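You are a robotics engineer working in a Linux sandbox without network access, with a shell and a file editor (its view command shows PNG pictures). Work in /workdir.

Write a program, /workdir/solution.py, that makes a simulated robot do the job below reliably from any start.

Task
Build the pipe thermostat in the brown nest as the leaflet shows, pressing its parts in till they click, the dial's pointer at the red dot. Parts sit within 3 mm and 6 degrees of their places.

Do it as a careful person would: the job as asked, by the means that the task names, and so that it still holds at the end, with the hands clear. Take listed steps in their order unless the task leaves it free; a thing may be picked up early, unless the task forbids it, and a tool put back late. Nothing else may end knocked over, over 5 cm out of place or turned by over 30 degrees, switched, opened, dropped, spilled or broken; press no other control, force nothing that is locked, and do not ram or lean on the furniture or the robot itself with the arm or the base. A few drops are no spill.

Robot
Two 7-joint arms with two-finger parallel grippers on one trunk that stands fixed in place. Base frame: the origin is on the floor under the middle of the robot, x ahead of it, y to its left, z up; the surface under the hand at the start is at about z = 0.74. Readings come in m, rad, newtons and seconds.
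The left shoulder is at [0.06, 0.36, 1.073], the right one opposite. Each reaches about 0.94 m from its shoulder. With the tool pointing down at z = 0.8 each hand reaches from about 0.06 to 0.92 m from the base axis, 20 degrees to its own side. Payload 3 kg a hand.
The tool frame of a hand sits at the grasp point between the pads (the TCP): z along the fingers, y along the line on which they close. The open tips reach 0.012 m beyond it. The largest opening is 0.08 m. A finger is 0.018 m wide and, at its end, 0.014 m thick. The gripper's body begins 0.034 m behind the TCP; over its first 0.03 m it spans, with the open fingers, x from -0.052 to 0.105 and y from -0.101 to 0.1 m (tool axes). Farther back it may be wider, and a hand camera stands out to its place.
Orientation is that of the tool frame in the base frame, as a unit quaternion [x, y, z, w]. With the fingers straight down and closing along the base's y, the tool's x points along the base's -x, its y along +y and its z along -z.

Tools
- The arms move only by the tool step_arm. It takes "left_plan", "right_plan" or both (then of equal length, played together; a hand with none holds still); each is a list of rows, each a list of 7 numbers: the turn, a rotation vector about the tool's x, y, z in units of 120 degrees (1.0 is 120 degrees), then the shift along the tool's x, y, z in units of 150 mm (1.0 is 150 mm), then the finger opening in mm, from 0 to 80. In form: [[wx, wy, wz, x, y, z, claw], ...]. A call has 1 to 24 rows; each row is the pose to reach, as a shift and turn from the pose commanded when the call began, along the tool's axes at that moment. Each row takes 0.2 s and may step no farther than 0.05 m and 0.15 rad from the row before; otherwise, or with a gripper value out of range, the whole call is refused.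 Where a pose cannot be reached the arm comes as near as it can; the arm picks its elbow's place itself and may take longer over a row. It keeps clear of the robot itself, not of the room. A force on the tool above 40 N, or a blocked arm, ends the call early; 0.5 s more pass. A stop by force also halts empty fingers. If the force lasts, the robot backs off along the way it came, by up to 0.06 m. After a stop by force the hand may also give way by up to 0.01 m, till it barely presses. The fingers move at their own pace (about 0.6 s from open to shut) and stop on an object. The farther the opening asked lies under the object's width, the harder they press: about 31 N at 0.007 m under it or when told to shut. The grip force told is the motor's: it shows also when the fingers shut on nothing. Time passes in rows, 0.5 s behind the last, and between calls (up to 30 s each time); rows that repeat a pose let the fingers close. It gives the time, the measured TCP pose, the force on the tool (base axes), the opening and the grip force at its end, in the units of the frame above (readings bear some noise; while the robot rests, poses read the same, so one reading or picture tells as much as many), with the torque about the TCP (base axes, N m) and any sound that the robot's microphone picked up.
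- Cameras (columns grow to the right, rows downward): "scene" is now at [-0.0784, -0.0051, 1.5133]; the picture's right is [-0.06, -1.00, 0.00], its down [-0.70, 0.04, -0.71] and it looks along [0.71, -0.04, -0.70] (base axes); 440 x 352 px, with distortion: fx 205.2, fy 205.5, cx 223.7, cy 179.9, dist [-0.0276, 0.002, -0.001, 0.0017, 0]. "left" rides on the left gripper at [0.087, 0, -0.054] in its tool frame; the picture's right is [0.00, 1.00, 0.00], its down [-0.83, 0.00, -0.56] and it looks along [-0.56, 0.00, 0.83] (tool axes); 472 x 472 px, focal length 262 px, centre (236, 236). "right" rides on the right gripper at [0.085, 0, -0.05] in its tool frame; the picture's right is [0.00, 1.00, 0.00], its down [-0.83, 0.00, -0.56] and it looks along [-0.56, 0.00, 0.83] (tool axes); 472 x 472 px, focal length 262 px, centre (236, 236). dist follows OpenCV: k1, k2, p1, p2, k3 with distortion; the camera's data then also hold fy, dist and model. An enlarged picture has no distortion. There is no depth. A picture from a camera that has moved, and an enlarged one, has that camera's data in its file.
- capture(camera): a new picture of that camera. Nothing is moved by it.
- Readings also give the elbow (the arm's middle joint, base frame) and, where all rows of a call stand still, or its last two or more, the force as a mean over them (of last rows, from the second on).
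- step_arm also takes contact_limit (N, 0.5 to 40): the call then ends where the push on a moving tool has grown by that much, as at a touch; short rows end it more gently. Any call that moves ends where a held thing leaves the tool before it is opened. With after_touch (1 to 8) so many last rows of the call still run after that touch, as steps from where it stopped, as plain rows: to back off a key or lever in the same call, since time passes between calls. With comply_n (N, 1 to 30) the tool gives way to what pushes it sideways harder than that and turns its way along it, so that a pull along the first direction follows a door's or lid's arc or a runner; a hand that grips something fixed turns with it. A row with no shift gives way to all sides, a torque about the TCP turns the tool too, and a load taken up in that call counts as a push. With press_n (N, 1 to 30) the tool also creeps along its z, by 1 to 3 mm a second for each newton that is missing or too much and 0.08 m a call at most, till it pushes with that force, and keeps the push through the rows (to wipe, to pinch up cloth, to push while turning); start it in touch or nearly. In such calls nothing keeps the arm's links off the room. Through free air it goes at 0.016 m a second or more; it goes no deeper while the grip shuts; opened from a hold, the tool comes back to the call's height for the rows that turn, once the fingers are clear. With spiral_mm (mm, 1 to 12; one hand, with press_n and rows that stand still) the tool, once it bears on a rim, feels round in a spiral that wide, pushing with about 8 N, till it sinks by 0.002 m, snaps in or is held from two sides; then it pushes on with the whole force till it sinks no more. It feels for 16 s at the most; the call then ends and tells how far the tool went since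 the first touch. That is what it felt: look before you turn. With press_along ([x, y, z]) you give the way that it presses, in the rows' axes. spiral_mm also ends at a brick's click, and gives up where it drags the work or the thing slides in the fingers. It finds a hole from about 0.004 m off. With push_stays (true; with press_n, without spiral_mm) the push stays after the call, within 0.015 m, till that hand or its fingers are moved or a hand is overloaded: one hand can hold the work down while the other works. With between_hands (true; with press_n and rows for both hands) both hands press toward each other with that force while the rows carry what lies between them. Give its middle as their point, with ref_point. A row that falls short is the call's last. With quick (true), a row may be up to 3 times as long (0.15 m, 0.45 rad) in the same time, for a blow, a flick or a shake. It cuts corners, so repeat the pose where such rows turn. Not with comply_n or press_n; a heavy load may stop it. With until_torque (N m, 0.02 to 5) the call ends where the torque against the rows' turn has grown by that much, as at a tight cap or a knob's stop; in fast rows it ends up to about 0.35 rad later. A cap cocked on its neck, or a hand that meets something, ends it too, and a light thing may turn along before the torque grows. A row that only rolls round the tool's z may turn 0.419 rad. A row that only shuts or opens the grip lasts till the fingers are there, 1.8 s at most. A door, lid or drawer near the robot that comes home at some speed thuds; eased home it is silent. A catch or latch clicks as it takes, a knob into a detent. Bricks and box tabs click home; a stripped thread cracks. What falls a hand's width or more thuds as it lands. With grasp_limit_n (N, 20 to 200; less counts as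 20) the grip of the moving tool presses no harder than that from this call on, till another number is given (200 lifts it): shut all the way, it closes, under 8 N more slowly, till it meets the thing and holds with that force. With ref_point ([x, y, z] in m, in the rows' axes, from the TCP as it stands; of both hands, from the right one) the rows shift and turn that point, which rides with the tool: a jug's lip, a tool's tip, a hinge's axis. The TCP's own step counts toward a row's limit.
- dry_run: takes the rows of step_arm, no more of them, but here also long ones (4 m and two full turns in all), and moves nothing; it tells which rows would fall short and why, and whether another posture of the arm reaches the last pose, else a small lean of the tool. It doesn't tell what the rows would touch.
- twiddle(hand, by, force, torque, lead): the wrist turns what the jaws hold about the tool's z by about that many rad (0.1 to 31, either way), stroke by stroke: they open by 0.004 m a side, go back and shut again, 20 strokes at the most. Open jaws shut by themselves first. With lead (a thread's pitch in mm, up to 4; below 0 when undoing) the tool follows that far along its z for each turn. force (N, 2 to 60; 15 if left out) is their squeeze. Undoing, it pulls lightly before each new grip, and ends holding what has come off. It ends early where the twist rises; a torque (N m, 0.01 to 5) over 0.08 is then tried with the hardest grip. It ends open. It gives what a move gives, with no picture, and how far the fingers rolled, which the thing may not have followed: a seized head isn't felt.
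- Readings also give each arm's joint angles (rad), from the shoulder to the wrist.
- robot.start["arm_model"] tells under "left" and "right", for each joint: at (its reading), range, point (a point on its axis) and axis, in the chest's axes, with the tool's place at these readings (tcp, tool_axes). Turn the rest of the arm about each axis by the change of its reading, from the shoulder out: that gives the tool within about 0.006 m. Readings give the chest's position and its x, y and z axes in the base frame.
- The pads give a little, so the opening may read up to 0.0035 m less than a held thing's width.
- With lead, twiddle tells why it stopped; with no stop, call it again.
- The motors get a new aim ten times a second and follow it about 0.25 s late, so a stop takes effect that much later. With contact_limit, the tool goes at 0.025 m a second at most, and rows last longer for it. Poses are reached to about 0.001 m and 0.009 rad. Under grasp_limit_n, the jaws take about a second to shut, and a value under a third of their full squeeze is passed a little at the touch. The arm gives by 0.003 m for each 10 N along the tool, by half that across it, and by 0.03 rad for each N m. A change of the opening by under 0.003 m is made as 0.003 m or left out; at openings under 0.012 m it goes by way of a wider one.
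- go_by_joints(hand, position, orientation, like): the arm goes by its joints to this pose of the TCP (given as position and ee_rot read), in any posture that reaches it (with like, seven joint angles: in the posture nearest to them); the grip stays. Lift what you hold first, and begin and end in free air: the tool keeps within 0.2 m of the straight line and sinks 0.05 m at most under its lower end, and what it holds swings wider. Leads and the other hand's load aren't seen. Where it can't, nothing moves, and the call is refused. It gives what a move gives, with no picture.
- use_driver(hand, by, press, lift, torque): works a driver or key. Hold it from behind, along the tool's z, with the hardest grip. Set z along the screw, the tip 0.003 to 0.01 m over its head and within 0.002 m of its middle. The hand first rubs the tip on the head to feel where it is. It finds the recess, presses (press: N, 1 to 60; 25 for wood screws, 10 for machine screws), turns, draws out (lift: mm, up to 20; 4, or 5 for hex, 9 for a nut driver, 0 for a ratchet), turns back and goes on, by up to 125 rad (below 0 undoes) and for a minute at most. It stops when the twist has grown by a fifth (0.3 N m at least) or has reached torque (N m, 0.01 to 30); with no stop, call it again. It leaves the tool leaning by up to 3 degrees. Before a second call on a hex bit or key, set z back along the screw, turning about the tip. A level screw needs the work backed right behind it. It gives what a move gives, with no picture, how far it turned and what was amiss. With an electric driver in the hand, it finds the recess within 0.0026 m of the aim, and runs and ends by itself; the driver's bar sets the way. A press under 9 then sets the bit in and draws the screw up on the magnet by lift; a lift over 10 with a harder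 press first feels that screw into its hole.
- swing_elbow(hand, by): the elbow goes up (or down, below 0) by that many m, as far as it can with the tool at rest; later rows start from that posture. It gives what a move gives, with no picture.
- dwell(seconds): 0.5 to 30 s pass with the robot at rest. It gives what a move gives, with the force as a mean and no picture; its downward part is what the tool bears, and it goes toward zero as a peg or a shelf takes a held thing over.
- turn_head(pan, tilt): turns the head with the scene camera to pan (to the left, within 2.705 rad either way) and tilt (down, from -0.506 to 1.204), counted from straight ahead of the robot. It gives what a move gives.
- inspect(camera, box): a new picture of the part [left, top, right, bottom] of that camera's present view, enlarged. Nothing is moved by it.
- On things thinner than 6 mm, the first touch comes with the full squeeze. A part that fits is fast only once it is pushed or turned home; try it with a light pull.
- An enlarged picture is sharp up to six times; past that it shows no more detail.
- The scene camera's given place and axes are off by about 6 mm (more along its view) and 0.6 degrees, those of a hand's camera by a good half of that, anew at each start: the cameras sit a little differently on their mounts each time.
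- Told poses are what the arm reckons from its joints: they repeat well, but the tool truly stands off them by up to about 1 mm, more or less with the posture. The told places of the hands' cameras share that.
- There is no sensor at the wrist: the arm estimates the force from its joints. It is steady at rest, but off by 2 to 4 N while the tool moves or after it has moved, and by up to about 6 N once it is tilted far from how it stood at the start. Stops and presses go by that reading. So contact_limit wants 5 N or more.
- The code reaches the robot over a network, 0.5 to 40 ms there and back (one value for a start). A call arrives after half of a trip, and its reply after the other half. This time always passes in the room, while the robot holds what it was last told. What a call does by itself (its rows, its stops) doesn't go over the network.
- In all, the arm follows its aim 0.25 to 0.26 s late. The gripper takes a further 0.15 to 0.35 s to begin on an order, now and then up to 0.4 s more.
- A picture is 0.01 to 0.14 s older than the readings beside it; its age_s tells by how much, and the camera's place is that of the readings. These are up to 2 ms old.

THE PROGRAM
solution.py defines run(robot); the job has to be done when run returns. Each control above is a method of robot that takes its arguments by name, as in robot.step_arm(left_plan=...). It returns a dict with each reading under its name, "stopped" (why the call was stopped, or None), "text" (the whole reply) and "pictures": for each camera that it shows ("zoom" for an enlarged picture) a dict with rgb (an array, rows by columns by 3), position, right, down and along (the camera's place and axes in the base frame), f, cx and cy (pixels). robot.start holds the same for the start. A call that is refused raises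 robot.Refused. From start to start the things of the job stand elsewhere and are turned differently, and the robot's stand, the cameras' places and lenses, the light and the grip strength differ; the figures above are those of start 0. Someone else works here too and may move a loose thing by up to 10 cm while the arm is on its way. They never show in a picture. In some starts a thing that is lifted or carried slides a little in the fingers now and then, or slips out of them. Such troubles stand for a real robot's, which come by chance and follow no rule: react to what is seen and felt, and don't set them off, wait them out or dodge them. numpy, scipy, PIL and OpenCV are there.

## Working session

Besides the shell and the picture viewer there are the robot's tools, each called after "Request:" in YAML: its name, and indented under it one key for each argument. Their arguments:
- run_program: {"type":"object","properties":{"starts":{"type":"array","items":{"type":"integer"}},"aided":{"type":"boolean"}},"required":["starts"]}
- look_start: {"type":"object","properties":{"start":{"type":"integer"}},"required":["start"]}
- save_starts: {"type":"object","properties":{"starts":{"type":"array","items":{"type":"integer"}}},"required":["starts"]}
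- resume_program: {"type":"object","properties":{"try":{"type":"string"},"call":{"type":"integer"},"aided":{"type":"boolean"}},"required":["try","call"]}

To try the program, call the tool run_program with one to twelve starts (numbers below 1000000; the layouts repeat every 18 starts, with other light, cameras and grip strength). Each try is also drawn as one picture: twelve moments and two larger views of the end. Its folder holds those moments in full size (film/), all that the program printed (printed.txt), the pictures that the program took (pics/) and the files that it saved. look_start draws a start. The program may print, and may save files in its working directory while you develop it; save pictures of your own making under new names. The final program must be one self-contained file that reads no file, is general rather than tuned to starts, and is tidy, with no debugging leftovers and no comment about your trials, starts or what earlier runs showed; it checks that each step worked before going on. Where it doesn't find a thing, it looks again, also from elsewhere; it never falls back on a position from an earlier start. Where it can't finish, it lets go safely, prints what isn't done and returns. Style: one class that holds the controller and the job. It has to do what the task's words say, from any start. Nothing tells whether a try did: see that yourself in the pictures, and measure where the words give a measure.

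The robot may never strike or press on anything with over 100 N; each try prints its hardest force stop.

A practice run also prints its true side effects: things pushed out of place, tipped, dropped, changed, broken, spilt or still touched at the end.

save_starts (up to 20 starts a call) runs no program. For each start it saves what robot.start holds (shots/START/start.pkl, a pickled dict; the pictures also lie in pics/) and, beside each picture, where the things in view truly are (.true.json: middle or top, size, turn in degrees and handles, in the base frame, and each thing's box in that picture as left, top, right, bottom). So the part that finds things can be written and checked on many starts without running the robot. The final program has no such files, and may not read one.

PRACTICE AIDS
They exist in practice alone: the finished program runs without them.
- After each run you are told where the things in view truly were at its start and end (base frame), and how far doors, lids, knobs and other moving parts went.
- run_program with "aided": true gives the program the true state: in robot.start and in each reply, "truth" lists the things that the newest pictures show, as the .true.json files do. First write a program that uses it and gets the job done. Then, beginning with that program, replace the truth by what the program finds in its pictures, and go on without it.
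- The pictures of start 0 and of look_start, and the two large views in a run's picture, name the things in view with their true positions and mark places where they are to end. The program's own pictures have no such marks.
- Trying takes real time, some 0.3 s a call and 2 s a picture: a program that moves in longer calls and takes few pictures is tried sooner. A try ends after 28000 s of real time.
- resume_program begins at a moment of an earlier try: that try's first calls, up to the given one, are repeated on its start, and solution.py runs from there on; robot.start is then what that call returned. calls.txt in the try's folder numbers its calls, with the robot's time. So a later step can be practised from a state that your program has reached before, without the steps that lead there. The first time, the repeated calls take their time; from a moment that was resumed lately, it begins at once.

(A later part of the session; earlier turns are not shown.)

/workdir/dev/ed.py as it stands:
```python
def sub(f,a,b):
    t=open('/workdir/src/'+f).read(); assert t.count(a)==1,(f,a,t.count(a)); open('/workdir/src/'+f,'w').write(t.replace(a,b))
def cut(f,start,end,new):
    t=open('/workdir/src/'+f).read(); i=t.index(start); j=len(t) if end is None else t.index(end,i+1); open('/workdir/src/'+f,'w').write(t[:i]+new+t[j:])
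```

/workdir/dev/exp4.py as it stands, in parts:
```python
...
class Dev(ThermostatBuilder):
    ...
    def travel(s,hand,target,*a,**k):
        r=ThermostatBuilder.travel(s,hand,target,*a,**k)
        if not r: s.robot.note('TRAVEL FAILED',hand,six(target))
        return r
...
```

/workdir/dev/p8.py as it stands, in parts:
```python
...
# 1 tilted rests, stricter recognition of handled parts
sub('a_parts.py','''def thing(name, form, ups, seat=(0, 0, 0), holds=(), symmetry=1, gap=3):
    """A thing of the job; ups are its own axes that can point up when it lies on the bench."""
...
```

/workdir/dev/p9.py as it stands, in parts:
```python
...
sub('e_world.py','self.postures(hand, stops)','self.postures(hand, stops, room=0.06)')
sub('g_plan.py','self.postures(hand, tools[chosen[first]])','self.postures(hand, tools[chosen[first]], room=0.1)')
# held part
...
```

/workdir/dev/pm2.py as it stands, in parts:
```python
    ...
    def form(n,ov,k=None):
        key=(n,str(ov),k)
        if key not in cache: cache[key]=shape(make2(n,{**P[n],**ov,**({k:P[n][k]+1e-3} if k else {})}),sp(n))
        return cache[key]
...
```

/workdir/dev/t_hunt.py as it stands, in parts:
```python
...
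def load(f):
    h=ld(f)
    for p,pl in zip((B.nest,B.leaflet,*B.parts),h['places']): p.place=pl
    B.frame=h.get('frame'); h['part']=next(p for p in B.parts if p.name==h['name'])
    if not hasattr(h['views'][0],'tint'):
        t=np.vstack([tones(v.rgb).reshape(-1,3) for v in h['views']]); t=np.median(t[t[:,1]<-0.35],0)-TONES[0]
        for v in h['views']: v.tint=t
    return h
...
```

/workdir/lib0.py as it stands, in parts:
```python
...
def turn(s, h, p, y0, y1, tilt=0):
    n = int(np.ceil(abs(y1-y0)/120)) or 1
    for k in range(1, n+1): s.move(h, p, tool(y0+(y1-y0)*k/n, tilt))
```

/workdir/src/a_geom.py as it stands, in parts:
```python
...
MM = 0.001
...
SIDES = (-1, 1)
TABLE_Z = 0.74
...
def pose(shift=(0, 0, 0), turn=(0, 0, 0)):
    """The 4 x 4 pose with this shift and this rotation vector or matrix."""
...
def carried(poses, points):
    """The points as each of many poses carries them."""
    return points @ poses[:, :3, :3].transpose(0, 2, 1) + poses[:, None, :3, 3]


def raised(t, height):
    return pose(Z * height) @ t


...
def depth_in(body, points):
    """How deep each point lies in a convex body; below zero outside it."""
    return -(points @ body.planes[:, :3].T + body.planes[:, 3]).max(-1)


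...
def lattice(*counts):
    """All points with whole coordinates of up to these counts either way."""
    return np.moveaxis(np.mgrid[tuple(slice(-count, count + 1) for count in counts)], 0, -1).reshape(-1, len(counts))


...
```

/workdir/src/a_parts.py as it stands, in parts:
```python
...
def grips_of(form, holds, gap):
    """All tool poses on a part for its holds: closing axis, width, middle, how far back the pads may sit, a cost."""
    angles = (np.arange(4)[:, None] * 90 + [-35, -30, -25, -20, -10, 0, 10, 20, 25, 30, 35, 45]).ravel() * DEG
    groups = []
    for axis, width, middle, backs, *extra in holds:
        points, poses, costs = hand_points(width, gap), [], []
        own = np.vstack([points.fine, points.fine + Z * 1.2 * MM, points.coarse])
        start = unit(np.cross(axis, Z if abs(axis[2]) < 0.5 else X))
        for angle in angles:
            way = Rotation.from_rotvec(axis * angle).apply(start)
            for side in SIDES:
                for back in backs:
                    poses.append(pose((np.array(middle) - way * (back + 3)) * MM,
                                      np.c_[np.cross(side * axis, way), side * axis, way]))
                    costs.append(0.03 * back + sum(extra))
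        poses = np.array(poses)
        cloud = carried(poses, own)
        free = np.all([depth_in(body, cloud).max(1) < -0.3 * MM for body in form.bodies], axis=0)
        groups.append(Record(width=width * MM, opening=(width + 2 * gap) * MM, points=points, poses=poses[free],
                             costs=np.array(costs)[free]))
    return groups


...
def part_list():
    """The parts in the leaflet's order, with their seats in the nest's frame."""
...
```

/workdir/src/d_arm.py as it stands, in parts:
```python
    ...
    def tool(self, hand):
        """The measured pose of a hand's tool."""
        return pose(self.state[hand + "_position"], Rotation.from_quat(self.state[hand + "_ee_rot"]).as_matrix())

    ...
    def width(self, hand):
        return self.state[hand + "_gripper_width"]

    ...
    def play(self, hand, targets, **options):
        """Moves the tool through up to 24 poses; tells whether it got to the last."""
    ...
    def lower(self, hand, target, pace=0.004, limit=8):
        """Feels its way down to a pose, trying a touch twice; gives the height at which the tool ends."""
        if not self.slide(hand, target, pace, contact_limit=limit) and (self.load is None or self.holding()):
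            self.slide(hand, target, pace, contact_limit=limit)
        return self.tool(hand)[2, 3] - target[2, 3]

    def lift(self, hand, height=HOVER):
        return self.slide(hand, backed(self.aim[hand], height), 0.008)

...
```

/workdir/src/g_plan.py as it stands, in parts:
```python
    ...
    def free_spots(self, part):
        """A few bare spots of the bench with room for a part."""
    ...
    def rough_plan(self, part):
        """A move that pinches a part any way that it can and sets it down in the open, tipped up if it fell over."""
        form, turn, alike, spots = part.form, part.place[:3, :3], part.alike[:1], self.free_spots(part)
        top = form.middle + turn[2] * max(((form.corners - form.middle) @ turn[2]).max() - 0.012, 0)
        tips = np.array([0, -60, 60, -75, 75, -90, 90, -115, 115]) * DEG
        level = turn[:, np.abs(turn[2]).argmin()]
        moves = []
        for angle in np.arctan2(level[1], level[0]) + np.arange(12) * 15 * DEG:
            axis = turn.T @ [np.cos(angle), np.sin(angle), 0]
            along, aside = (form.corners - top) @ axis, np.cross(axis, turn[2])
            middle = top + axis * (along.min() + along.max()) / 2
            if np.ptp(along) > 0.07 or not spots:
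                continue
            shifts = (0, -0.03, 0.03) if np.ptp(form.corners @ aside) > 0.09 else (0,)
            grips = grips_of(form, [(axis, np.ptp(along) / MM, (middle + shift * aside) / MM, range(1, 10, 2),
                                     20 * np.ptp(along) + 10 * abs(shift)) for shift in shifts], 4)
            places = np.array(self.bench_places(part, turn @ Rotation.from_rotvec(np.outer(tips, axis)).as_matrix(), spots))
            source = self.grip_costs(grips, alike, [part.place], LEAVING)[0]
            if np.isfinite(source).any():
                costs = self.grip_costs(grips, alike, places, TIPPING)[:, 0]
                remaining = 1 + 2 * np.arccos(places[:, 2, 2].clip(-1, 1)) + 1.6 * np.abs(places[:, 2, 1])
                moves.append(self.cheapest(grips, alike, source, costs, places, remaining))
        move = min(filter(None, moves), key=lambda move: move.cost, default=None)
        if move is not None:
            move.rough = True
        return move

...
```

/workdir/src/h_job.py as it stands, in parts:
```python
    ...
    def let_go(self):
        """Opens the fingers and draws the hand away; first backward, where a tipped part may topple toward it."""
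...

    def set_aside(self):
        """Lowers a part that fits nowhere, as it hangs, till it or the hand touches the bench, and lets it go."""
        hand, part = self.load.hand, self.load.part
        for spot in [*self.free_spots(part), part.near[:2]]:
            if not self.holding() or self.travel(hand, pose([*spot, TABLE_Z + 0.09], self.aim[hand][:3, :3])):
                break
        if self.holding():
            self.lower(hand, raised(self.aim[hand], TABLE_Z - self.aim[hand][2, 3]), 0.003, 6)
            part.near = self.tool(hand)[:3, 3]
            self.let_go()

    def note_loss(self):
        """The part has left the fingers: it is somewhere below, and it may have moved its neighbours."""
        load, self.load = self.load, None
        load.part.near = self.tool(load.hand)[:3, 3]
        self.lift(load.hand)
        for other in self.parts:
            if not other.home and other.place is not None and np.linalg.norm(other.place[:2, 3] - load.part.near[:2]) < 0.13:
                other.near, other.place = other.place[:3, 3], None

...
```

```bash
cd /workdir/dev; cat proxy.py exp4.py inject.py; echo ------; cat lib.py t_hunt.py t_hunt_all.py t_rough2.py t_none.py ed.py lg.sh sumr.py; ls ../tries 2>/dev/null | tail -30; ls ..
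```

```text
# ---- development only
import pickle, time, sys
from PIL import Image
class Proxy:
    def __init__(s, robot):
        s._r=robot; s.start=robot.start; s.Refused=robot.Refused; s.n=0; s.f=open('log.txt','w'); s.truth={}
        s._t(robot.start)
    def _t(s,r):
        for t in r.get('truth') or []: s.truth[t['name']]=t
    def note(s,*a):
        print(*a); print('##',*a,file=s.f,flush=True)
    def __getattr__(s,name):
        def call(**kw):
            s.n+=1
            short={k:(('%d rows last %s'%(len(v),np.round(np.array(v[-1])*[120,120,120,150,150,150,1],1).tolist())) if k.endswith('plan') else np.round(v,3).tolist() if isinstance(v,list) else v) for k,v in kw.items()}
            try: r=getattr(s._r,name)(**kw)
            except s.Refused as e:
                print(s.n,name,short,'REFUSED',e,file=s.f,flush=True); s.n-=1; raise
            s._t(r)
            h=kw.get('hand') or ('left' if 'left_plan' in kw else 'right' if 'right_plan' in kw else None)
            extra=[l for l in r['text'].split('\n') if not l.startswith(('time','left_','right_','chest','head pan','left joints','right joints','stops so','truth'))]
            print(s.n,name,short,'' if h is None or 'time' not in r else '-> t%.1f %s F%s w%.1f g%.0f'%(r['time'],np.round(np.array(r[h+'_position'])*1000,1).tolist(),r[h+'_ft_force'],r[h+'_gripper_width']*1000,r[h+'_finger_force']),'' if name=='inspect' else ' | '.join(extra),file=s.f,flush=True)
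            return r
        return call
def keep(view,name):
    pickle.dump(view,open(name+'.pkl','wb')); Image.fromarray(view.rgb).save(name+'.png')
import traceback, copy
def six(t): return np.round(twist(t)*[1000,1000,1000,57.3,57.3,57.3],2).tolist()
class Dev(ThermostatBuilder):
    k=0; tag=''
    def nm(s,form):
        return next((p.name for p in (s.nest,s.leaflet,*s.parts) if p.form is form),'fingers')
    def fit(s,form,place,views,axes,spread,others=(),reaches=(2.5, 1.5, 0.8, 0.5, 0.5),prior=None):
        r=ThermostatBuilder.fit(s,form,place,views,axes,spread,others,reaches,prior)
        if s.tag and spread is not SLID and spread is not SPUN and reaches[:2]!=(0.8,0.6) and not (s.tag=='look_again' and reaches[0]==1.2):
            f=pose(moved(place,form.middle),axes); name=f'fit{s.robot.n:03d}_{s.k}'; s.k+=1
            s.robot.note(name,s.tag,s.nm(form),'s%.2f n%d'%(r.support,r.seen),six(inverse(f)@r.place@inverse(place)@f))
            pickle.dump(dict(tag=s.tag,name=s.nm(form),place=place,view=views[0],axes=axes,spread=spread,others=[(s.nm(o),p) for o,p in others],widths={h:s.width(h) for h in HANDS},tools={h:s.tool(h) for h in HANDS},found=r),open(name+'.pkl','wb'))
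        elif s.tag and spread is SLID: s.slid.append(r.support)
        return r
    def refit_load(s):
        s.slid=[]; before=s.load.pose if s.load else None
        r=ThermostatBuilder.refit_load(s)
        if s.load and s.holding() and not s.load.move.rough and (s.slid or not r): s.robot.note('slid?',r,'best %.2f'%max(s.slid,default=0),None if before is None else six(s.load.pose@inverse(before)))
        return r
    def recognise(s,sought,view,where,radius,others,enough=1.0):
        tag,s.tag=s.tag,''
        r=ThermostatBuilder.recognise(s,sought,view,where,radius,others,enough); s.tag=tag
        s.robot.note('rec',sought.name,np.round(where,3),round(radius,3),'%.2f'%r.support); return r
    def calibrate(s,hand):
        r=ThermostatBuilder.calibrate(s,hand); s.robot.note('calibrate',hand,r,six(s.lens[hand].on_tool)); return r
    def plan(s,part,*a,**k):
        pickle.dump(dict(places=[p.place for p in (s.nest,s.leaflet,*s.parts)],home=[p.home for p in s.parts],ground=cv2.imencode('.png',s.ground)[1],front=s.front,start={k:v for k,v in s.robot.start.items() if k!='truth'},lens=s.lens,frame=s.frame,part=part.name),open(f'world{s.robot.n:03d}.pkl','wb'))
        m=ThermostatBuilder.plan(s,part,*a,**k)
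        if m is None: s.robot.note('plan',part.name,'NONE',k); return m
        t=part.place@m.grip
        s.robot.note('plan',part.name,m.hand,'w%.0f tilt %.0f yaw %.0f'%(m.width*1000,np.degrees(np.arctan2(t[2,0],-t[2,2])),np.degrees(np.arctan2(-t[0,1],t[1,1]))),'ROUGH' if m.rough else 'bench' if m.ends[0].remaining else 'seat',k); return m
    def travel(s,hand,target,*a,**k):
        r=ThermostatBuilder.travel(s,hand,target,*a,**k)
        if not r: s.robot.note('TRAVEL FAILED',hand,six(target))
        return r
    def survey(s,*a,**k):
        r=ThermostatBuilder.survey(s,*a,**k); s.robot.note('survey',r,[p.name for p in a[0] if p.place is None]); return r
    def fit_fallen(s,part,views,where,radius):
        t=time.time(); r=ThermostatBuilder.fit_fallen(s,part,views,where,radius)
        name=f'hunt{s.robot.n:03d}'; pickle.dump(dict(name=part.name,views=views,where=where,radius=radius,places=[p.place for p in (s.nest,s.leaflet,*s.parts)],frame=s.frame,found=r),open(name+'.pkl','wb'))
        s.robot.note(name,part.name,np.round(where,3),round(radius,3),len(views),'e%.0f'%r.evidence,*(['s%.2f n%d'%(r.support,r.seen),np.round(moved(r.place,part.form.middle),3),'up',np.round(r.place[2,:3],2)] if r.evidence else []),'%.0fs'%(time.time()-t)); return r
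    def hunt(s,part,near):
        s.robot.note('strays',[(np.round(w[:2],3).tolist(),round(float(q),3)) for w,q in s.strays if np.linalg.norm(w[:2]-near[:2])<0.3],'near',np.round(near,3)); return ThermostatBuilder.hunt(s,part,near)
    def adjust(s,part,move):
        s.robot.note('ADJUST',part.name); return ThermostatBuilder.adjust(s,part,move)
    def press_home(s,place):
        hand,part=s.load.hand,s.load.part
        r=ThermostatBuilder.press_home(s,place)
        s.robot.note('pressed',part.name,r,'click' if s.clicked else 'NOCLICK','part in frame',six(inverse(s.seat(part))@s.tool(hand)@s.load.pose)); return r
    def destination(s):
        e=ThermostatBuilder.destination(s); s.robot.note('dest',None if e is None else 'seat' if not e.remaining else np.round(e.place[:3,3],3)); return e
def tagged(name):
    g=getattr(Dev,name)
    def f(s,*a,**k):
        tag,s.tag=s.tag,name
        try: return g(s,*a,**k)
        finally: s.tag=tag
    setattr(Dev,name,f)
for n in ('look_again','refit_load','refit_work','check'): tagged(n)
def run(robot):
    robot=Proxy(robot); robot.note=lambda *a: print('##',*a,file=robot.f,flush=True); s=Dev(robot); t=time.time()
    try: s.build()
    except Exception: print(traceback.format_exc()[-900:])
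    print('home',''.join(str(int(p.home)) for p in s.parts),'%.0fs'%(time.time()-t))
class Inject(Dev):
    CHANCE=dict(base=.45,swit=.45,term=.45,pilo=.45,grom=.5,cove=.5,dial=.9)
    def __init__(s,robot):
        Dev.__init__(s,robot); s.rng=np.random.default_rng(int(abs(np.sum(robot.start['pictures']['left']['rgb'].astype(int)))))
        s.todo={p.name for p in s.parts if s.rng.random()<s.CHANCE[p.name[:4]]}
    def insert(s,place):
        load=s.load; hand=load.hand
        if load.part.name not in s.todo: return Dev.insert(s,place)
        s.todo.discard(load.part.name); mode=s.rng.choice(['hover','low','near','near'])
        t=raised(place@inverse(load.pose),HOVER)
        if mode=='near':
            t2=pose([*s.rng.uniform(-.035,.035,2),s.rng.uniform(0.0,.025)])@t@pose(turn=Z*s.rng.uniform(-.5,.5))
            if not s.travel(hand,t2): s.travel(hand,t)
        else: s.travel(hand,t)
        if not s.holding(): return
        if mode=='low' and s.holding(): s.lower(hand,raised(t,LOW-HOVER+0.006))
        s.robot.note('INJECT',load.part.name,mode)
        s.set_fingers(hand,load.move.opening); s.lift(hand); s.set_fingers(hand,0)
Dev0=Dev
def run(robot):
    robot=Proxy(robot); robot.note=lambda *a: print('##',*a,file=robot.f,flush=True); s=Inject(robot); t=time.time()
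    try: s.build()
    except Exception: print(traceback.format_exc()[-900:])
    print('home',''.join(str(int(p.home)) for p in s.parts),'%.0fs'%(time.time()-t))
------
import sys,pickle,glob,time,os
from PIL import Image
W='/workdir/'
SRC=['a_geom','a_parts','b_init','d_arm','c_vision']
def source(extra=()):
    names=sorted(f for f in os.listdir(W+'src') if f.endswith('.py'))
    out=''
    for n in names:
        t=open(W+'src/'+n).read()
        out+=('\n\n' if n=='b_init.py' else '\n' if n>'b_init.py' and not n.startswith('z') else '')+t
    return out
exec(source())
class Fake:
    class Refused(Exception): pass
    def __init__(s,start): s.start=start
def rdir(k): return glob.glob(W+f'runs/01[01]_start{k}')[0]
def ld(f): return pickle.load(open(f,'rb'))
def draw(b,form,place,view,others=(),S=1.5,gain=1.3,im=None):
    if im is None: im=cv2.resize((255*(view.rgb/255.)**(1/gain)).astype('u1'),None,fx=S,fy=S,interpolation=cv2.INTER_CUBIC)
    e=b.visible_edges(form,place,view,others)
    for p,s in zip(e.pixels,e.strong):
        cv2.circle(im,tuple((((p+0.5)*S-0.5)*8).astype(int).tolist()),8,(255,0,0) if s else (0,90,255),-1,cv2.LINE_AA,3)
    return im
def sheet(ims,cols,out=W+'view/m.png'):
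    h=max(i.shape[0] for i in ims); w=max(i.shape[1] for i in ims)
    A=np.zeros((h*((len(ims)+cols-1)//cols),w*cols,3),'u1')
    for k,i in enumerate(ims): A[k//cols*h:k//cols*h+i.shape[0],k%cols*w:k%cols*w+i.shape[1]]=i
    Image.fromarray(A).save(out)
np.set_printoptions(suppress=True,linewidth=200)
from lib import *
start=ld(sorted(glob.glob(W+'shots/*/start.pkl'))[0])
B=ThermostatBuilder(Fake(start))
def load(f):
    h=ld(f)
    for p,pl in zip((B.nest,B.leaflet,*B.parts),h['places']): p.place=pl
    B.frame=h.get('frame'); h['part']=next(p for p in B.parts if p.name==h['name'])
    if not hasattr(h['views'][0],'tint'):
        t=np.vstack([tones(v.rgb).reshape(-1,3) for v in h['views']]); t=np.median(t[t[:,1]<-0.35],0)-TONES[0]
        for v in h['views']: v.tint=t
    return h
def tell(r,part): return ' '.join(map(str,['e%.0f'%r.evidence,*(['s%.2f n%d'%(r.support,r.seen),'g%.0f sunk%.1f'%(getattr(r,'gain',0)*1e6,getattr(r,'sunk',0)*1e3),np.round(moved(r.place,part.form.middle),3),'up',np.round(r.place[2,:3],2)] if r.evidence else [])]))
if __name__=='__main__':
    ims=[]
    for f in sys.argv[2:]:
        h=load(glob.glob(W+'runs/'+f.replace(':','*/hunt')+'.pkl')[0]); part=h['part']; t=time.time(); B.DBG=[]
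        r=h['found'] if sys.argv[1]=='old' else B.fit_fallen(part,h['views'],h['where'],h['radius'])
        print(f,part.name,tell(r,part),'%.0fs'%(time.time()-t),flush=True)
        order=sorted(range(len(B.DBG)),key=lambda k:-B.DBG[k].evidence)
        for k in order[:int(os.environ.get('N',4))]: print('     ',k,tell(B.DBG[k],part))
        if not r.evidence and B.DBG: r=B.DBG[order[0]]
        S=float(os.environ.get('S',0.7))
        for v in h['views']: ims.append(draw(B,part.form,r.place if r.evidence else np.eye(4),v,B.things(without=part),S=S,gain=1.6))
        ims+=[ims[-1]*0]*(3-len(h['views'])); cv2.putText(ims[-3],f,(4,14),0,0.5,(255,255,0),1)
        g=B.likeness(h['views'][0],B.things(without=part)).gain[part.form.body_colours[0]]
        ims.append(cv2.resize(np.repeat((128+63*g).astype('u1')[...,None],3,2),ims[-1].shape[:2]))
    sheet(ims,int(os.environ.get('C',4)))
from t_hunt import *
fs=[f for f in sorted(sum([glob.glob(W+'runs/'+a+'*/hunt*.pkl') for a in sys.argv[2:]],[]))]
k=int(sys.argv[1])
for f in fs[k::2]:
    h=load(f); part=h['part']; o=h['found']
    if not (o.evidence and o.support>0.5) and 'start79' not in f: continue
    if part.name=='dial' and fs.index(f)%3: continue
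    t=time.time(); r=B.fit_fallen(part,h['views'],h['where'],h['radius'])
    same=o.evidence and r.evidence and np.linalg.norm(moved(o.place,part.form.middle)-moved(r.place,part.form.middle))<0.003 and o.place[:3,2]@r.place[:3,2]>0.98
    print(f[14:-4],part.name[:5],'same' if same else 'DIFF  old '+tell(o,part)+'  new',tell(r,part) if not same else 'e%.0f/%.0f'%(o.evidence,r.evidence),'%.0fs'%(time.time()-t),flush=True)
from t_plan import *
for f in sys.argv[1:]:
    b,p=saved(W+'runs/'+f.replace(':','/world')+'.pkl'); t=time.time()
    own=np.linalg.norm(map_grid()-moved(p.place,p.form.middle)[:2],axis=-1)<p.form.radius+0.04; b.ground[own&(b.ground==CLUTTER)]=BEHIND
    m=b.plan(p)
    if m is None: print(f,'NONE','%.0fs'%(time.time()-t)); continue
    src=p.place@m.grip
    b.load=Record(hand=m.hand,part=p,pose=inverse(m.grip),move=m,origin=p.place); p.place=None; e=b.destination()
    print(f,m.hand,'w%.0f'%(m.width*1e3),desc(src),'>',desc(e.place@m.grip),'up',np.round(e.place[2,:3],2),'tcp',np.round((e.place@m.grip)[:3,3],3),'in part',np.round(m.grip[:3,3],3),m.rough,'%.0fs'%(time.time()-t))
from t_plan import *
ims=[]
for f in sys.argv[1:]:
    run,i=f.split(':'); fs=sorted(glob.glob(W+'runs/'+run+'/world*.pkl')); b,p=saved(fs[int(i)]); b.chart(without=p)
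    print(f,p.name,np.round(moved(p.place,p.form.middle),3),'leaflet',np.round(b.leaflet.place[:3,3],3))
    for g in p.grips:
        T=(p.place@p.alike[:,None]@g.poses).reshape(-1,4,4); tilt=np.arctan2(T[:,2,0],-T[:,2,2])
        T=T[(np.abs(T[:,2,1])<0.6)&(tilt>-40*DEG)&(tilt<62*DEG)]
        c=b.above(b.heights.coarse,T,g.points.coarse); fi=b.above(b.heights.fine,T,g.points.fine)
        out=[len(T),c.sum(),fi.sum(),(c&fi).sum()]
        if (c&fi).any():
            for h in HANDS:
                j,r=b.postures(h,T[c&fi],0.1); out+=[h,r.sum(),(r&b.arm_clear(h,j)).sum()]
        print('  ',g.width,*out)
    m=moved(p.place,p.form.middle); i,j=cells(m)
    im=np.clip((b.heights.plain-TABLE_Z)*3000,0,255).astype('u1'); im=np.stack([im,im,im],-1); im[b.ground==CLUTTER]=(255,0,0); im[(b.ground==BEHIND)&(im[...,0]==0)]=(0,0,120)
    u,v=cells(moved(p.place,p.form.corners)); im[u,v]=(0,255,0)
    ims.append(cv2.resize(im[i-170:i+130,j-150:j+150],None,fx=1.5,fy=1.5,interpolation=0))
sheet(ims,3)
def sub(f,a,b):
    t=open('/workdir/src/'+f).read(); assert t.count(a)==1,(f,a,t.count(a)); open('/workdir/src/'+f,'w').write(t.replace(a,b))
def cut(f,start,end,new):
    t=open('/workdir/src/'+f).read(); i=t.index(start); j=len(t) if end is None else t.index(end,i+1); open('/workdir/src/'+f,'w').write(t[:i]+new+t[j:])
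#!/bin/bash
# usage: lg.sh run from to
sed -n "${2:-1},${3:-9999}p" /workdir/runs/$1*/log.txt | grep -v "^[0-9]* inspect" | sed -e "s/'like': \[[^]]*\], //" -e "s/, 'orientation': \[[^]]*\]//" -e "s/step_arm {'\([lr]\)[a-z]*_plan': /\1 /" -e "s/, 'press_along': \[[^]]*\]//" -e "s/go_by_joints {'hand': '\([lr]\)[a-z]*', 'position':/\1 go/" -e "s/rows last //" -e "s/-\?0\.0,/0,/g" -e "s/'//g" | cut -c1-${W:-190}
import sys,glob,re
for d in sorted(glob.glob('/workdir/runs/'+sys.argv[1]+'*')):
    L=open(d+'/log.txt').read().split('\n'); out=[]
    for i,l in enumerate(L):
        if l.startswith('## plan'):
            w=l.split(); m=re.search(r'plan (\w\w\w).*? (left|right|NONE)(?: w(\d+) tilt (\S+) yaw (\S+) (\w+))?',l)
            out.append('|%s %s'%(m[1],'NONE' if m[2]=='NONE' else f'{m[2][0]}{m[3]}/{m[4]}{"" if m[6]=="bench" else m[6][0].upper()}'))
        elif l.startswith('## pressed'):
            v=eval(l[l.index('['):]); out.append(('ok' if ' True' in l else 'STUCK')+('' if 'base' in l or ' click' in l else ' NOCLICK')+'(%.1f %.1f %.1f %.1f°)'%(v[0],v[1],v[2],v[5]))
        elif ' check ' in l and l.startswith('##'): out.append(re.search(r's\d\.\d\d',l)[0]+('/%.1f°'%eval(l[l.index('['):])[5] if 'dial' in l else ''))
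        elif l.startswith('## hunt'): out.append('HUNT<'+l[7:]+'>')
        elif l.startswith('## ADJUST'): out.append('ADJUST')
        elif l.startswith('## INJECT'): out.append('INJECT:'+l.split()[-1]+f'@{i}')
        elif l.startswith('## fit'):
            s=float(re.search(r' s(\d\.\d\d)',l)[1]); v=eval(l[l.index('['):])
            if 'look_again' in l and s<0.7: out.append(f'LOOK{s}@{i}')
            elif 'refit_load' in l and (s<0.55 or max(map(abs,v[:3]))>1.5 or max(map(abs,v[3:]))>4): out.append(f'LOAD{s}{[round(x) for x in v]}@{i}')
            elif 'refit_work nest' in l and s<0.7: out.append(f'NEST{s}@{i}')
        elif l.startswith('## slid'):
            v=eval(l[l.index('['):]) if '[' in l else None
            if v is None or 'False' in l or max(map(abs,v[:3]))>2 or max(map(abs,v[3:]))>4: out.append(f'SLID{v and [round(x) for x in v]}@{i}')
        elif l.startswith('## survey'): out.append('survey' if 'True' in l else 'SURVEY'+l[15:])
        elif l.startswith('## calibrate') and 'False' in l: out.append('CALFAIL')
        elif 'TRAVEL FAILED' in l:
            if not out[-1].startswith('TRAVEL'): out.append(f'TRAVEL@{i}')
        elif 'REFUSED' in l: out.append(f'REFUSED@{i}')
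        elif l.startswith('## dest None'): out.append(f'NODEST@{i}')
        elif 'spiral_mm' in l: out.append(f'spiral@{i}')
        elif "'press_n': 7" in l: out.append('p7')
        elif "'press_n': 30" in l: out.append('P30')
        if not l.startswith('##'):
            if 'heard' in l and 'snap' not in l: out.append(l[l.index('heard'):][:30]+f'@{i}')
            if 'left the tool' in l: out.append(f'DROP@{i}')
            elif 'stopped' in l and 'force on the tool changed' not in l: out.append('STOP:'+l[l.index('stopped'):][8:70]+f'@{i}')
            if 'out of reach' in l: out.append(f'REACH@{i}')
    print(d[-9:],' '.join(out),'\n')
dev
grid.py
kin0.py
lib0.py
mont.py
ortho.py
pics
runs
shots
solution.py
src
src_v1
src_v2
src_v3
start0
view
```

```bash
cd /workdir; cp -r src src_v4; cd dev; grep -n "holding" ../src/*.py exp4.py inject.py | cut -c1-170; grep -h "left the tool" ../runs/029*/log.txt | cut -c1-260 | head -14; cat t_plan.py
```

```text
../src/d_arm.py:54:    def holding(self):
../src/d_arm.py:86:        if not self.slide(hand, target, pace, contact_limit=limit) and (self.load is None or self.holding()):
../src/h_job.py:33:        if not self.holding() or self.load.move.rough:
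../src/h_job.py:141:        if not self.holding() or not np.isfinite(self.load_efforts([place], [True])[0]):
../src/h_job.py:144:        if self.lower(hand, raised(target, 0.008)) < 2 * MM and self.holding():
../src/h_job.py:146:        if not self.holding():
../src/h_job.py:162:            return self.holding() and (self.tool(hand) @ load.pose)[2, 3] - place[2, 3] > 3.2 * MM
../src/h_job.py:172:        if self.holding() and not short():
../src/h_job.py:178:        if part.clicked or self.holding() and not short():
../src/h_job.py:202:        if self.holding():
../src/h_job.py:227:            end = self.destination() if self.holding() else None
../src/h_job.py:231:        if self.holding():
../src/h_job.py:240:            if not self.holding() or self.travel(hand, pose([*spot, TABLE_Z + 0.09], self.aim[hand][:3, :3])):
../src/h_job.py:242:        if self.holding():
exp4.py:18:        if s.load and s.holding() and not s.load.move.rough and (s.slid or not r): s.robot.note('slid?',r,'best %.2f'%max(s.slid,default=0),None if before is N
inject.py:15:        if not s.holding(): return
inject.py:16:        if mode=='low' and s.holding(): s.lower(hand,raised(t,LOW-HOVER+0.006))
263 go_by_joints {'hand': 'left', 'position': [0.771, 0.184, 0.862], 'like': [0.278, 0.847, 0.0, 1.322, -0.194, 1.033, -1.188], 'orientation': [0.704, 0.704, 0.06, -0.063]} -> t424.1 [780.0, 74.2, 853.3] F[1.2, 1.2, 1.7] w17.2 g0 stopped (left hand): the held 
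290 step_arm {'left_plan': '7 rows last [0.0, 0.0, 0.0, 2.4, 0.0, -49.9, 0.0]'} -> t478.9 [776.8, 56.6, 819.3] F[1.8, 1.5, -0.5] w36.1 g0 stopped in row 7 (left hand): the held thing left the tool; the commanded pose is now the measured one
145 go_by_joints {'hand': 'right', 'position': [0.592, 0.093, 0.81], 'like': [0.921, 1.099, 0.0, 1.121, -0.861, 1.477, -0.83], 'orientation': [0.768, -0.444, 0.4, 0.231]} -> t230.2 [612.0, 123.6, 803.0] F[-2.1, -0.3, 0.3] w0.0 g25 stopped (right hand): the hel
53 step_arm {'left_plan': '7 rows last [0.0, 0.0, 0.0, -0.2, -0.0, -50.0, 0.0]'} -> t66.1 [798.3, 369.0, 799.4] F[0.0, -1.3, -1.3] w34.3 g0 stopped in row 6 (left hand): the held thing left the tool; the commanded pose is now the measured one
215 go_by_joints {'hand': 'left', 'position': [0.619, 0.046, 0.808], 'like': [0.323, 0.717, 0.032, 1.798, 1.082, 0.928, -0.757], 'orientation': [0.131, 0.91, -0.389, -0.054]} -> t356.7 [625.6, 47.7, 805.6] F[2.8, -1.5, -3.2] w0.0 g25 stopped (left hand): the h
77 go_by_joints {'hand': 'left', 'position': [0.77, 0.01, 0.833], 'like': [0.458, 1.141, 0.0, 0.87, -0.0, 1.136, 0.456], 'orientation': [0.001, 1.0, 0.001, -0.002]} -> t116.0 [654.6, -8.4, 822.7] F[1.5, -1.1, 1.1] w0.0 g25 stopped (left hand): the held thing l
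116 go_by_joints {'hand': 'left', 'position': [0.599, 0.0, 0.806], 'like': [0.589, 0.674, 0.0, 1.816, 0.0, 0.651, -0.982], 'orientation': [0.707, 0.707, -0.0, 0.0]} -> t182.2 [684.0, 104.5, 807.7] F[-2.5, -6.8, 1.7] w0.0 g27 stopped (left hand): the held thing
132 go_by_joints {'hand': 'right', 'position': [0.599, -0.012, 0.84], 'like': [0.422, 0.598, 0.0, 1.962, 1.524, 0.845, 0.734], 'orientation': [0.627, 0.627, 0.327, -0.327]} -> t213.7 [598.5, -11.2, 839.4] F[0.5, 0.4, 0.9] w0.0 g27 stopped (right hand): the hel
243 go_by_joints {'hand': 'right', 'position': [0.77, -0.025, 0.834], 'like': [0.441, 1.094, 0.0, 0.955, 0.003, 1.096, -1.134], 'orientation': [0.708, -0.706, -0.002, 0.001]} -> t420.4 [692.0, 1.6, 826.2] F[0.1, -0.8, -1.4] w0.0 g27 stopped (right hand): the h
226 go_by_joints {'hand': 'right', 'position': [0.606, 0.205, 0.844], 'like': [0.81, 0.945, 0.0, 1.251, -0.07, 0.78, -2.809], 'orientation': [0.962, 0.258, 0.084, -0.023]} -> t362.1 [621.2, 194.4, 849.9] F[-0.3, 2.0, -0.4] w0.0 g22 stopped (right hand): the he
281 step_arm {'left_plan': '7 rows last [0.0, 0.0, 0.0, 0.0, 0.0, -50.0, 0.0]'} -> t490.4 [600.2, 74.1, 814.6] F[-0.3, 0.7, -1.1] w0.0 g20 stopped in row 7 (left hand): the held thing left the tool; the commanded pose is now the measured one
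164 go_by_joints {'hand': 'left', 'position': [0.613, 0.025, 0.833], 'like': [0.372, 0.719, 0.0, 1.703, 0.912, 1.077, -0.642], 'orientation': [0.189, 0.906, -0.363, -0.112]} -> t264.0 [612.0, 37.7, 830.9] F[0.6, 2.3, -0.9] w0.0 g31 stopped (left hand): the hel
278 go_by_joints {'hand': 'right', 'position': [0.598, -0.005, 0.806], 'like': [0.543, 0.649, 0.0, 1.899, 0.824, 0.558, -1.848], 'orientation': [0.729, -0.648, -0.163, -0.145]} -> t451.1 [653.3, 47.6, 826.3] F[2.0, -0.8, 0.8] w0.0 g27 stopped (right hand): the
from lib import *
def world(k):
    d=glob.glob(W+f'runs/01[34]_start{k}')[0]; w=ld(d+'/world.pkl'); b=ThermostatBuilder(Fake(w[3]))
    for p,pl in zip((b.nest,b.leaflet,*b.parts),w[0]): p.place=pl
    b.ground,b.front=w[1],w[2]; b.state=w[5]
    thin=(b.ground==CLUTTER)&(map_grid()[...,1]>-0.42); b.ground[thin]=BARE
    if k==34:
        for i,n in ((2,'white terminal block'),(4,'black cable grommet')):
            p=b.parts[i]; t=w[4][n]; p.place=resting(p.form,p.rests[0],t['centre'],t['yaw']*DEG)
    return b
def saved(f):
    w=ld(f); b=ThermostatBuilder(Fake(w['start']))
    for p,pl in zip((b.nest,b.leaflet,*b.parts),w['places']): p.place=pl
    for p,h in zip(b.parts,w['home']): p.home=h
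    b.ground=cv2.imdecode(w['ground'],0); b.front=w['front']; b.lens=w['lens']; b.frame=w['frame']; b.chart()
    return b,next(p for p in b.parts if p.name==w['part'])
def desc(t): return '%d/%d'%(np.degrees(np.arctan2(t[2,0],-t[2,2])).round(),np.degrees(np.arctan2(-t[0,1],t[1,1])).round())
class Sim(ThermostatBuilder):
    def carry(s,p,m):
        s.load=Record(hand=m.hand,part=p,pose=inverse(m.grip),move=m,origin=p.place); src=p.place@m.grip; p.place=None
        e=s.destination(); s.load=None
        s.line+=' [%s %s w%.0f %s>%s %s]'%(p.name[:3],m.hand[0],m.width*1000,desc(src),desc(e.place@m.grip),'ROUGH' if m.rough else '' if e.remaining else 'SEAT')
        p.place=e.place; p.home=not e.remaining
    def survey(s,*a): s.line+=' STUCK '+a[0][0].name; return False
if __name__=='__main__':
  for k in map(int,sys.argv[1:]):
    b=world(k); b.__class__=Sim; b.line=f'{k}:'; t0=time.time()
    ok=all(b.install(p) for p in b.parts)
    print(b.line,ok,'%.0fs'%(time.time()-t0),flush=True)
```

```bash
cd /workdir/dev; cat > p11.py <<'EOF'
from ed import *
sub('d_arm.py','''    def holding(self):
''','''    def loaded(self):
        """Whether anything is left between the pads that picked a part."""
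        return self.load is not None and self.width(self.load.hand) > 2 * MM

    def holding(self):
''')
sub('h_job.py','''        if not self.holding():
            return
        if self.tool(hand)[2, 3] - target''','''        if not self.loaded():
            return
        seen = seen and self.holding()
        if self.tool(hand)[2, 3] - target''')
sub('h_job.py','''        if self.holding():
            self.lift(hand)

    def adjust''','''        if self.loaded():
            self.lift(hand)

    def adjust''')
sub('h_job.py','''        if self.holding():
            self.set_aside()
        if self.load is not None:
''','''        if self.loaded():
            self.set_aside()
        if self.load is not None:
''')
cut('h_job.py','    def set_aside(self):','    def note_loss','''    def set_aside(self):
        """Lowers a part that fits nowhere or has twisted in the fingers, as it hangs, till it touches, and lets it go."""
        hand, part = self.load.hand, self.load.part
        self.play(hand, [self.aim[hand]] * 4)
        height = TABLE_Z + 0.04 + 2 * part.form.radius
        for spot in [*self.free_spots(part), part.near[:2]]:
            if not self.loaded() or self.travel(hand, pose([*spot, height], self.aim[hand][:3, :3])):
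                break
        if self.loaded():
            self.lower(hand, raised(self.aim[hand], TABLE_Z - self.aim[hand][2, 3]), 0.003, 6)
            part.near = self.tool(hand)[:3, 3]
            self.let_go()

''')
sub('a_parts.py','''        poses = np.array(poses)
        cloud = carried(poses, own)
        free = np.all([depth_in(body, cloud).max(1) < -0.3 * MM for body in form.bodies], axis=0)
''','''        poses = np.array(poses)
        pads = [(lattice(2, 0, 2) * 3.5 + (0, side * (width / 2 - 2), 3)) * MM for side in SIDES]
        hand, *pads = (np.max([depth_in(body, carried(poses, cloud)).max(1) for body in form.bodies], axis=0)
                       for cloud in (own, *pads))
        free = (hand < -0.3 * MM) & (np.minimum(*pads) > 0)
''')
EOF
python - <<'EOF'
from lib import *
print([[len(g.poses) for g in p.grips][:5] for p in part_list()])
EOF
python p11.py; python - <<'EOF'
from lib import *
print([[len(g.poses) for g in p.grips][:5] for p in part_list()])
EOF
ls ../runs/030_start76/world* ../runs/030_start81/world* | tr '\n' ' '; python sumr.py 030_start76; python sumr.py 030_start81
```

```text
[[48], [576, 172, 384, 18, 132], [576, 672, 576], [576, 384], [576, 384, 384], [292], [288, 288, 288, 288, 288]]
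[[48], [576, 172, 384, 18, 132], [576, 672, 576], [572, 384], [576, 384, 384], [292], [288, 288, 288, 288, 288]]
../runs/030_start76/world027.pkl ../runs/030_start76/world050.pkl ../runs/030_start76/world067.pkl ../runs/030_start76/world086.pkl ../runs/030_start76/world109.pkl ../runs/030_start76/world126.pkl ../runs/030_start76/world150.pkl ../runs/030_start76/world168.pkl ../runs/030_start76/world194.pkl ../runs/030_start76/world217.pkl ../runs/030_start76/world249.pkl ../runs/030_start81/world027.pkl ../runs/030_start81/world043.pkl ../runs/030_start81/world072.pkl ../runs/030_start81/world094.pkl ../runs/030_start81/world109.pkl ../runs/030_start81/world126.pkl ../runs/030_start81/world149.pkl ../runs/030_start81/world169.pkl ../runs/030_start81/world193.pkl ../runs/030_start81/world211.pkl ../runs/030_start81/world217.pkl ../runs/030_start81/world238.pkl ../runs/030_start81/world255.pkl ../runs/030_start81/world274.pkl ../runs/030_start81/world296.pkl ../runs/030_start81/world328.pkl 0_start76 survey |bas r45/0S ok(-0.6 0.5 -0.6 0.2°) s0.94 |swi l44/-25 |swi l40/55 |swi l40/0S ok(0.1 0.6 -0.1 -0.0°) s0.89 |ter l30/-35 |ter r18/0S p7 ok(0.1 -0.3 -0.4 -179.7°) s0.98 |pil r12/-30 |pil r12/0S LOAD0.52[-1, 0, 1, 0, 1, 0]@259 ok(0.1 0.3 0.3 -0.4°) s0.99 |gro r20/-10S ok(-0.2 0.0 -0.0 -0.3°) s0.69 |cov r52/0S INJECT:near@339 TRAVEL@367 HUNT<249 cover [ 0.8   -0.018  0.765] 0.028 3 e348 s0.78 n806 [ 0.788 -0.015  0.785] up [-0.  -0.6  0.8] 13s> survey |cov r58/-20R heard: pop@379 TRAVEL@397 HUNT<271 cover [ 0.808 -0.043  0.765] 0.07 3 e0 19s> HUNT<278 cover [ 0.803 -0.11   0.75 ] 0.07 3 e0 35s> TRAVEL@434 HUNT<304 cover [ 0.839 -0.092  0.765] 0.022 3 e0 14s> TRAVEL@442 HUNT<310 cover [ 0.839 -0.11   0.765] 0.025 3 e20 s0.34 n201 [ 0.77  -0.017  0.773] up [0.02 0.18 0.98] 13s>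 HUNT<317 cover [ 0.77  -0.014  0.774] 0.025 3 e0 30s> SURVEY ['cover'] 

0_start81 survey |ter l30/-25 |bas l45/0S INJECT:near@84 HUNT<072 base shell [0.755 0.16  0.765] 0.025 3 e1195 s0.73 n820 [0.756 0.16  0.764] up [-0.  0.  1.] 25s> survey |bas l45/0S ok(0.5 0.5 -0.8 0.0°) s0.67 |swi l44/20 |swi l40/55 |swi l40/0S ok(0.2 0.9 -0.1 -0.0°) s0.87 |ter l30/-35 |ter l18/0S p7 ok(0.4 0.4 -0.1 -179.9°) s0.98 |pil l12/-30 |pil l12/0S |pil l12/0S ok(0.1 0.1 -0.3 74.8°) s0.91 |gro l20/10S INJECT:near@371 survey |gro r19/45R survey |gro l20/20S ok(-0.4 0.0 -0.9 -0.1°) s0.97 |cov l52/10S INJECT:near@455 HUNT<328 cover [0.795 0.187 0.765] 0.033 3 e424 s0.79 n836 [0.784 0.198 0.782] up [ 0.11 -0.42  0.9 ] 31s> survey |cov l59/-4R HUNT<354 cover [0.793 0.184 0.765] 0.07 3 e0 24s> HUNT<361 cover [0.696 0.163 0.75 ] 0.017 3 e0 27s> HUNT<394 cover [0.793 0.184 0.765] 0.07 3 e0 17s> HUNT<401 cover [0.696 0.163 0.75 ] 0.017 3 e0 13s> HUNT<408 cover [0.822 0.129 0.765] 0.06 3 e0 15s> SURVEY ['cover'] 
```

```bash
cd /workdir/dev; cp ../src_v4/a_parts.py ../src/a_parts.py; cat > p12.py <<'EOF'
from ed import *
sub('g_plan.py','''        top = form.middle + turn[2] * max(((form.corners - form.middle) @ turn[2]).max() - 0.012, 0)
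''','''        corners = form.corners - form.middle
        heights = corners @ turn[2]
''')
sub('g_plan.py','''            along, aside = (form.corners - top) @ axis, np.cross(axis, turn[2])
            middle = top + axis * (along.min() + along.max()) / 2
''','''            along, aside = corners @ axis, np.cross(axis, turn[2])
            widest = min(heights[side * along > (side * along).max() - 1.5 * MM].max() for side in SIDES)
            height = min(max(heights.max() - 0.012, 0), widest - 0.003)
            middle = form.middle + turn[2] * height + axis * (along.min() + along.max()) / 2
''')
EOF
python p12.py; python t_rough2.py 030_start76:249 030_start81:328 027_start49:204; python t_none.py 030_start76:-1 030_start81:-1 030_start78:-1
```

```text
030_start76:249 right w58 -25/91 > -25/91 up [-0.  -0.6  0.8] tcp [ 0.633 -0.205  0.771] in part [ 0.005 -0.002  0.017] True 8s
030_start81:328 left w59 -4/82 > -4/-68 up [ 0.11 -0.42  0.9 ] tcp [0.631 0.001 0.78 ] in part [ 0.002 -0.005  0.024] True 10s
027_start49:204 right w52 -35/100 > 80/100 up [0.91 0.   0.42] tcp [ 0.634 -0.382  0.801] in part [ 0.012 -0.    -0.002] True 12s
030_start76:-1 cover [ 0.788 -0.015  0.785] leaflet [ 0.923 -0.039  0.744]
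   0.052000000000000005 142 126 142 126 left 0 0 right 0 0
030_start81:-1 cover [0.784 0.198 0.782] leaflet [0.939 0.125 0.74 ]
   0.052000000000000005 141 134 141 134 left 0 0 right 0 0
030_start78:-1 pilot light [0.902 0.086 0.746] leaflet [0.934 0.061 0.742]
   0.012 1680 170 240 60 left 2 2 right 0 0
   0.0366 2624 0 0 0
```

View /workdir/view/m.png

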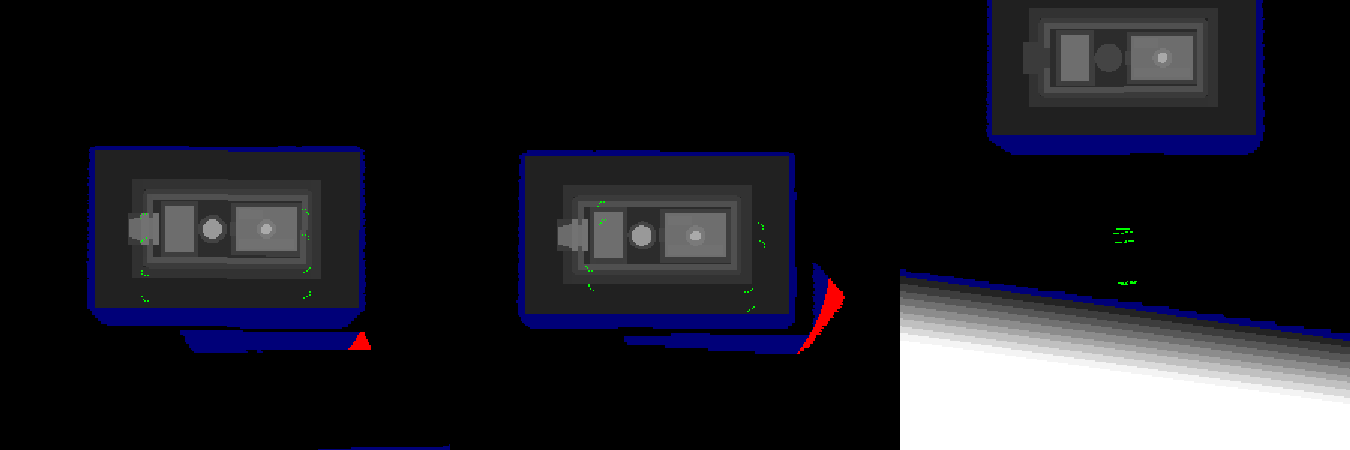

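```bash
cd /workdir/dev; cat > p13.py <<'EOF'
from ed import *
sub('g_plan.py','''            widest = min(heights[side * along > (side * along).max() - 1.5 * MM].max() for side in SIDES)
            height = min(max(heights.max() - 0.012, 0), widest - 0.003)
''','''            touched = [heights[side * along > (side * along).max() - 1.5 * MM] for side in SIDES]
            height = min(max(levels.mean() - 0.003, levels.max() - 0.01) for levels in touched)
''')
EOF
python p13.py; python t_rough2.py 030_start76:249 030_start81:328 027_start49:204; cat t_far.py t_flip.py; grep -l "ROUGH" ../runs/02[789]*/log.txt ../runs/030*/log.txt | wc -l
```

```text
030_start76:249 right w58 -20/91 > -20/91 up [-0.  -0.6  0.8] tcp [ 0.633 -0.203  0.769] in part [ 0.003 -0.001  0.016] True 9s
030_start81:328 left w59 -4/82 > -4/-68 up [ 0.11 -0.42  0.9 ] tcp [0.619 0.028 0.77 ] in part [0.03  0.001 0.012] True 10s
027_start49:204 right w52 -35/100 > 80/100 up [0.91 0.   0.42] tcp [ 0.634 -0.382  0.8  ] in part [ 0.012 -0.    -0.003] True 11s
from t_plan import *
for f in sys.argv[1:]:
    run,i=f.split(':'); fs=sorted(glob.glob(W+'runs/'+run+'/world*.pkl')); b,p=saved(fs[int(i)]); b.chart(without=p)
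    print(f,p.name,np.round(moved(p.place,p.form.middle),3),'axis',np.round(p.place[:3,2],2),'nest',np.round(b.nest.place[:3,3],3),'leaf',six(b.leaflet.place) if 0 else np.round(b.leaflet.place[:3,:].T,2).tolist())
    print(np.round(b.robot.start['arm_model']['left']['range'],2).tolist())
    g=p.grips[0]
    T=(p.place@p.alike[:,None]@g.poses).reshape(-1,4,4); T=T[np.abs(T[:,2,1])<0.6]
    fi=b.above(b.heights.fine,T,g.points.fine); T=T[fi]; c=b.above(b.heights.coarse,T,g.points.coarse)
    seen=set()
    for h in HANDS:
        j,r=b.postures(h,T,0.1); ac=b.arm_clear(h,j); now=b.forward(h,j)[0]
        for t,jj,rr,a,cc,n in zip(T,j,r,ac,c,now):
            k=(h,desc(t))
            if k in seen or abs(t[2,1])>0.14: continue
            seen.add(k); print(h,desc(t),'hand',cc,'reach',rr,'arm',a,np.round(jj,2),'miss %.0f'%(1000*np.linalg.norm(n[:3,3]-t[:3,3])))
from lib import *
import re
b=None
def others_of(b,d):
    out=[]
    for n,p in d['others']:
        if n=='fingers':
            h=min(HANDS,key=lambda h:np.abs(d['tools'][h]-p).max()); out.append((finger_shape(d['widths'][h]),p))
        else: out.append((next(q.form for q in (b.nest,b.leaflet,*b.parts) if q.name==n),p))
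    return out
def builder(run):
    w=ld(sorted(glob.glob(run+'/world*.pkl'))[0]); return ThermostatBuilder(Fake(w['start']))
if __name__=='__main__':
  flip=pose([0,0,0.0188],X*np.pi)
  for run in sorted(sum([glob.glob(W+'runs/'+a+'*') for a in sys.argv[1:]],[])):
    b=b or builder(run); g=b.parts[4]; out=[]
    for f in sorted(glob.glob(run+'/fit*.pkl')):
        d=ld(f)
        if d['name']!='grommet': continue
        o=others_of(b,d); r=d['found']
        t=b.fit(g.form,r.place@flip,[d['view']],d['axes'],d['spread'],o,(1.2,0.8,0.5,0.5))
        out.append('%s%s %.2f/%.2f e%+.0f%s'%(re.search(r'fit(\d+)',f)[1],d['tag'][:1] if d['tag']!='refit_load' else 'h',r.support,t.support,t.evidence-r.evidence,'*' if t.support>r.support+0.04 else ''))
    print(run[-11:],' '.join(out))
14
```

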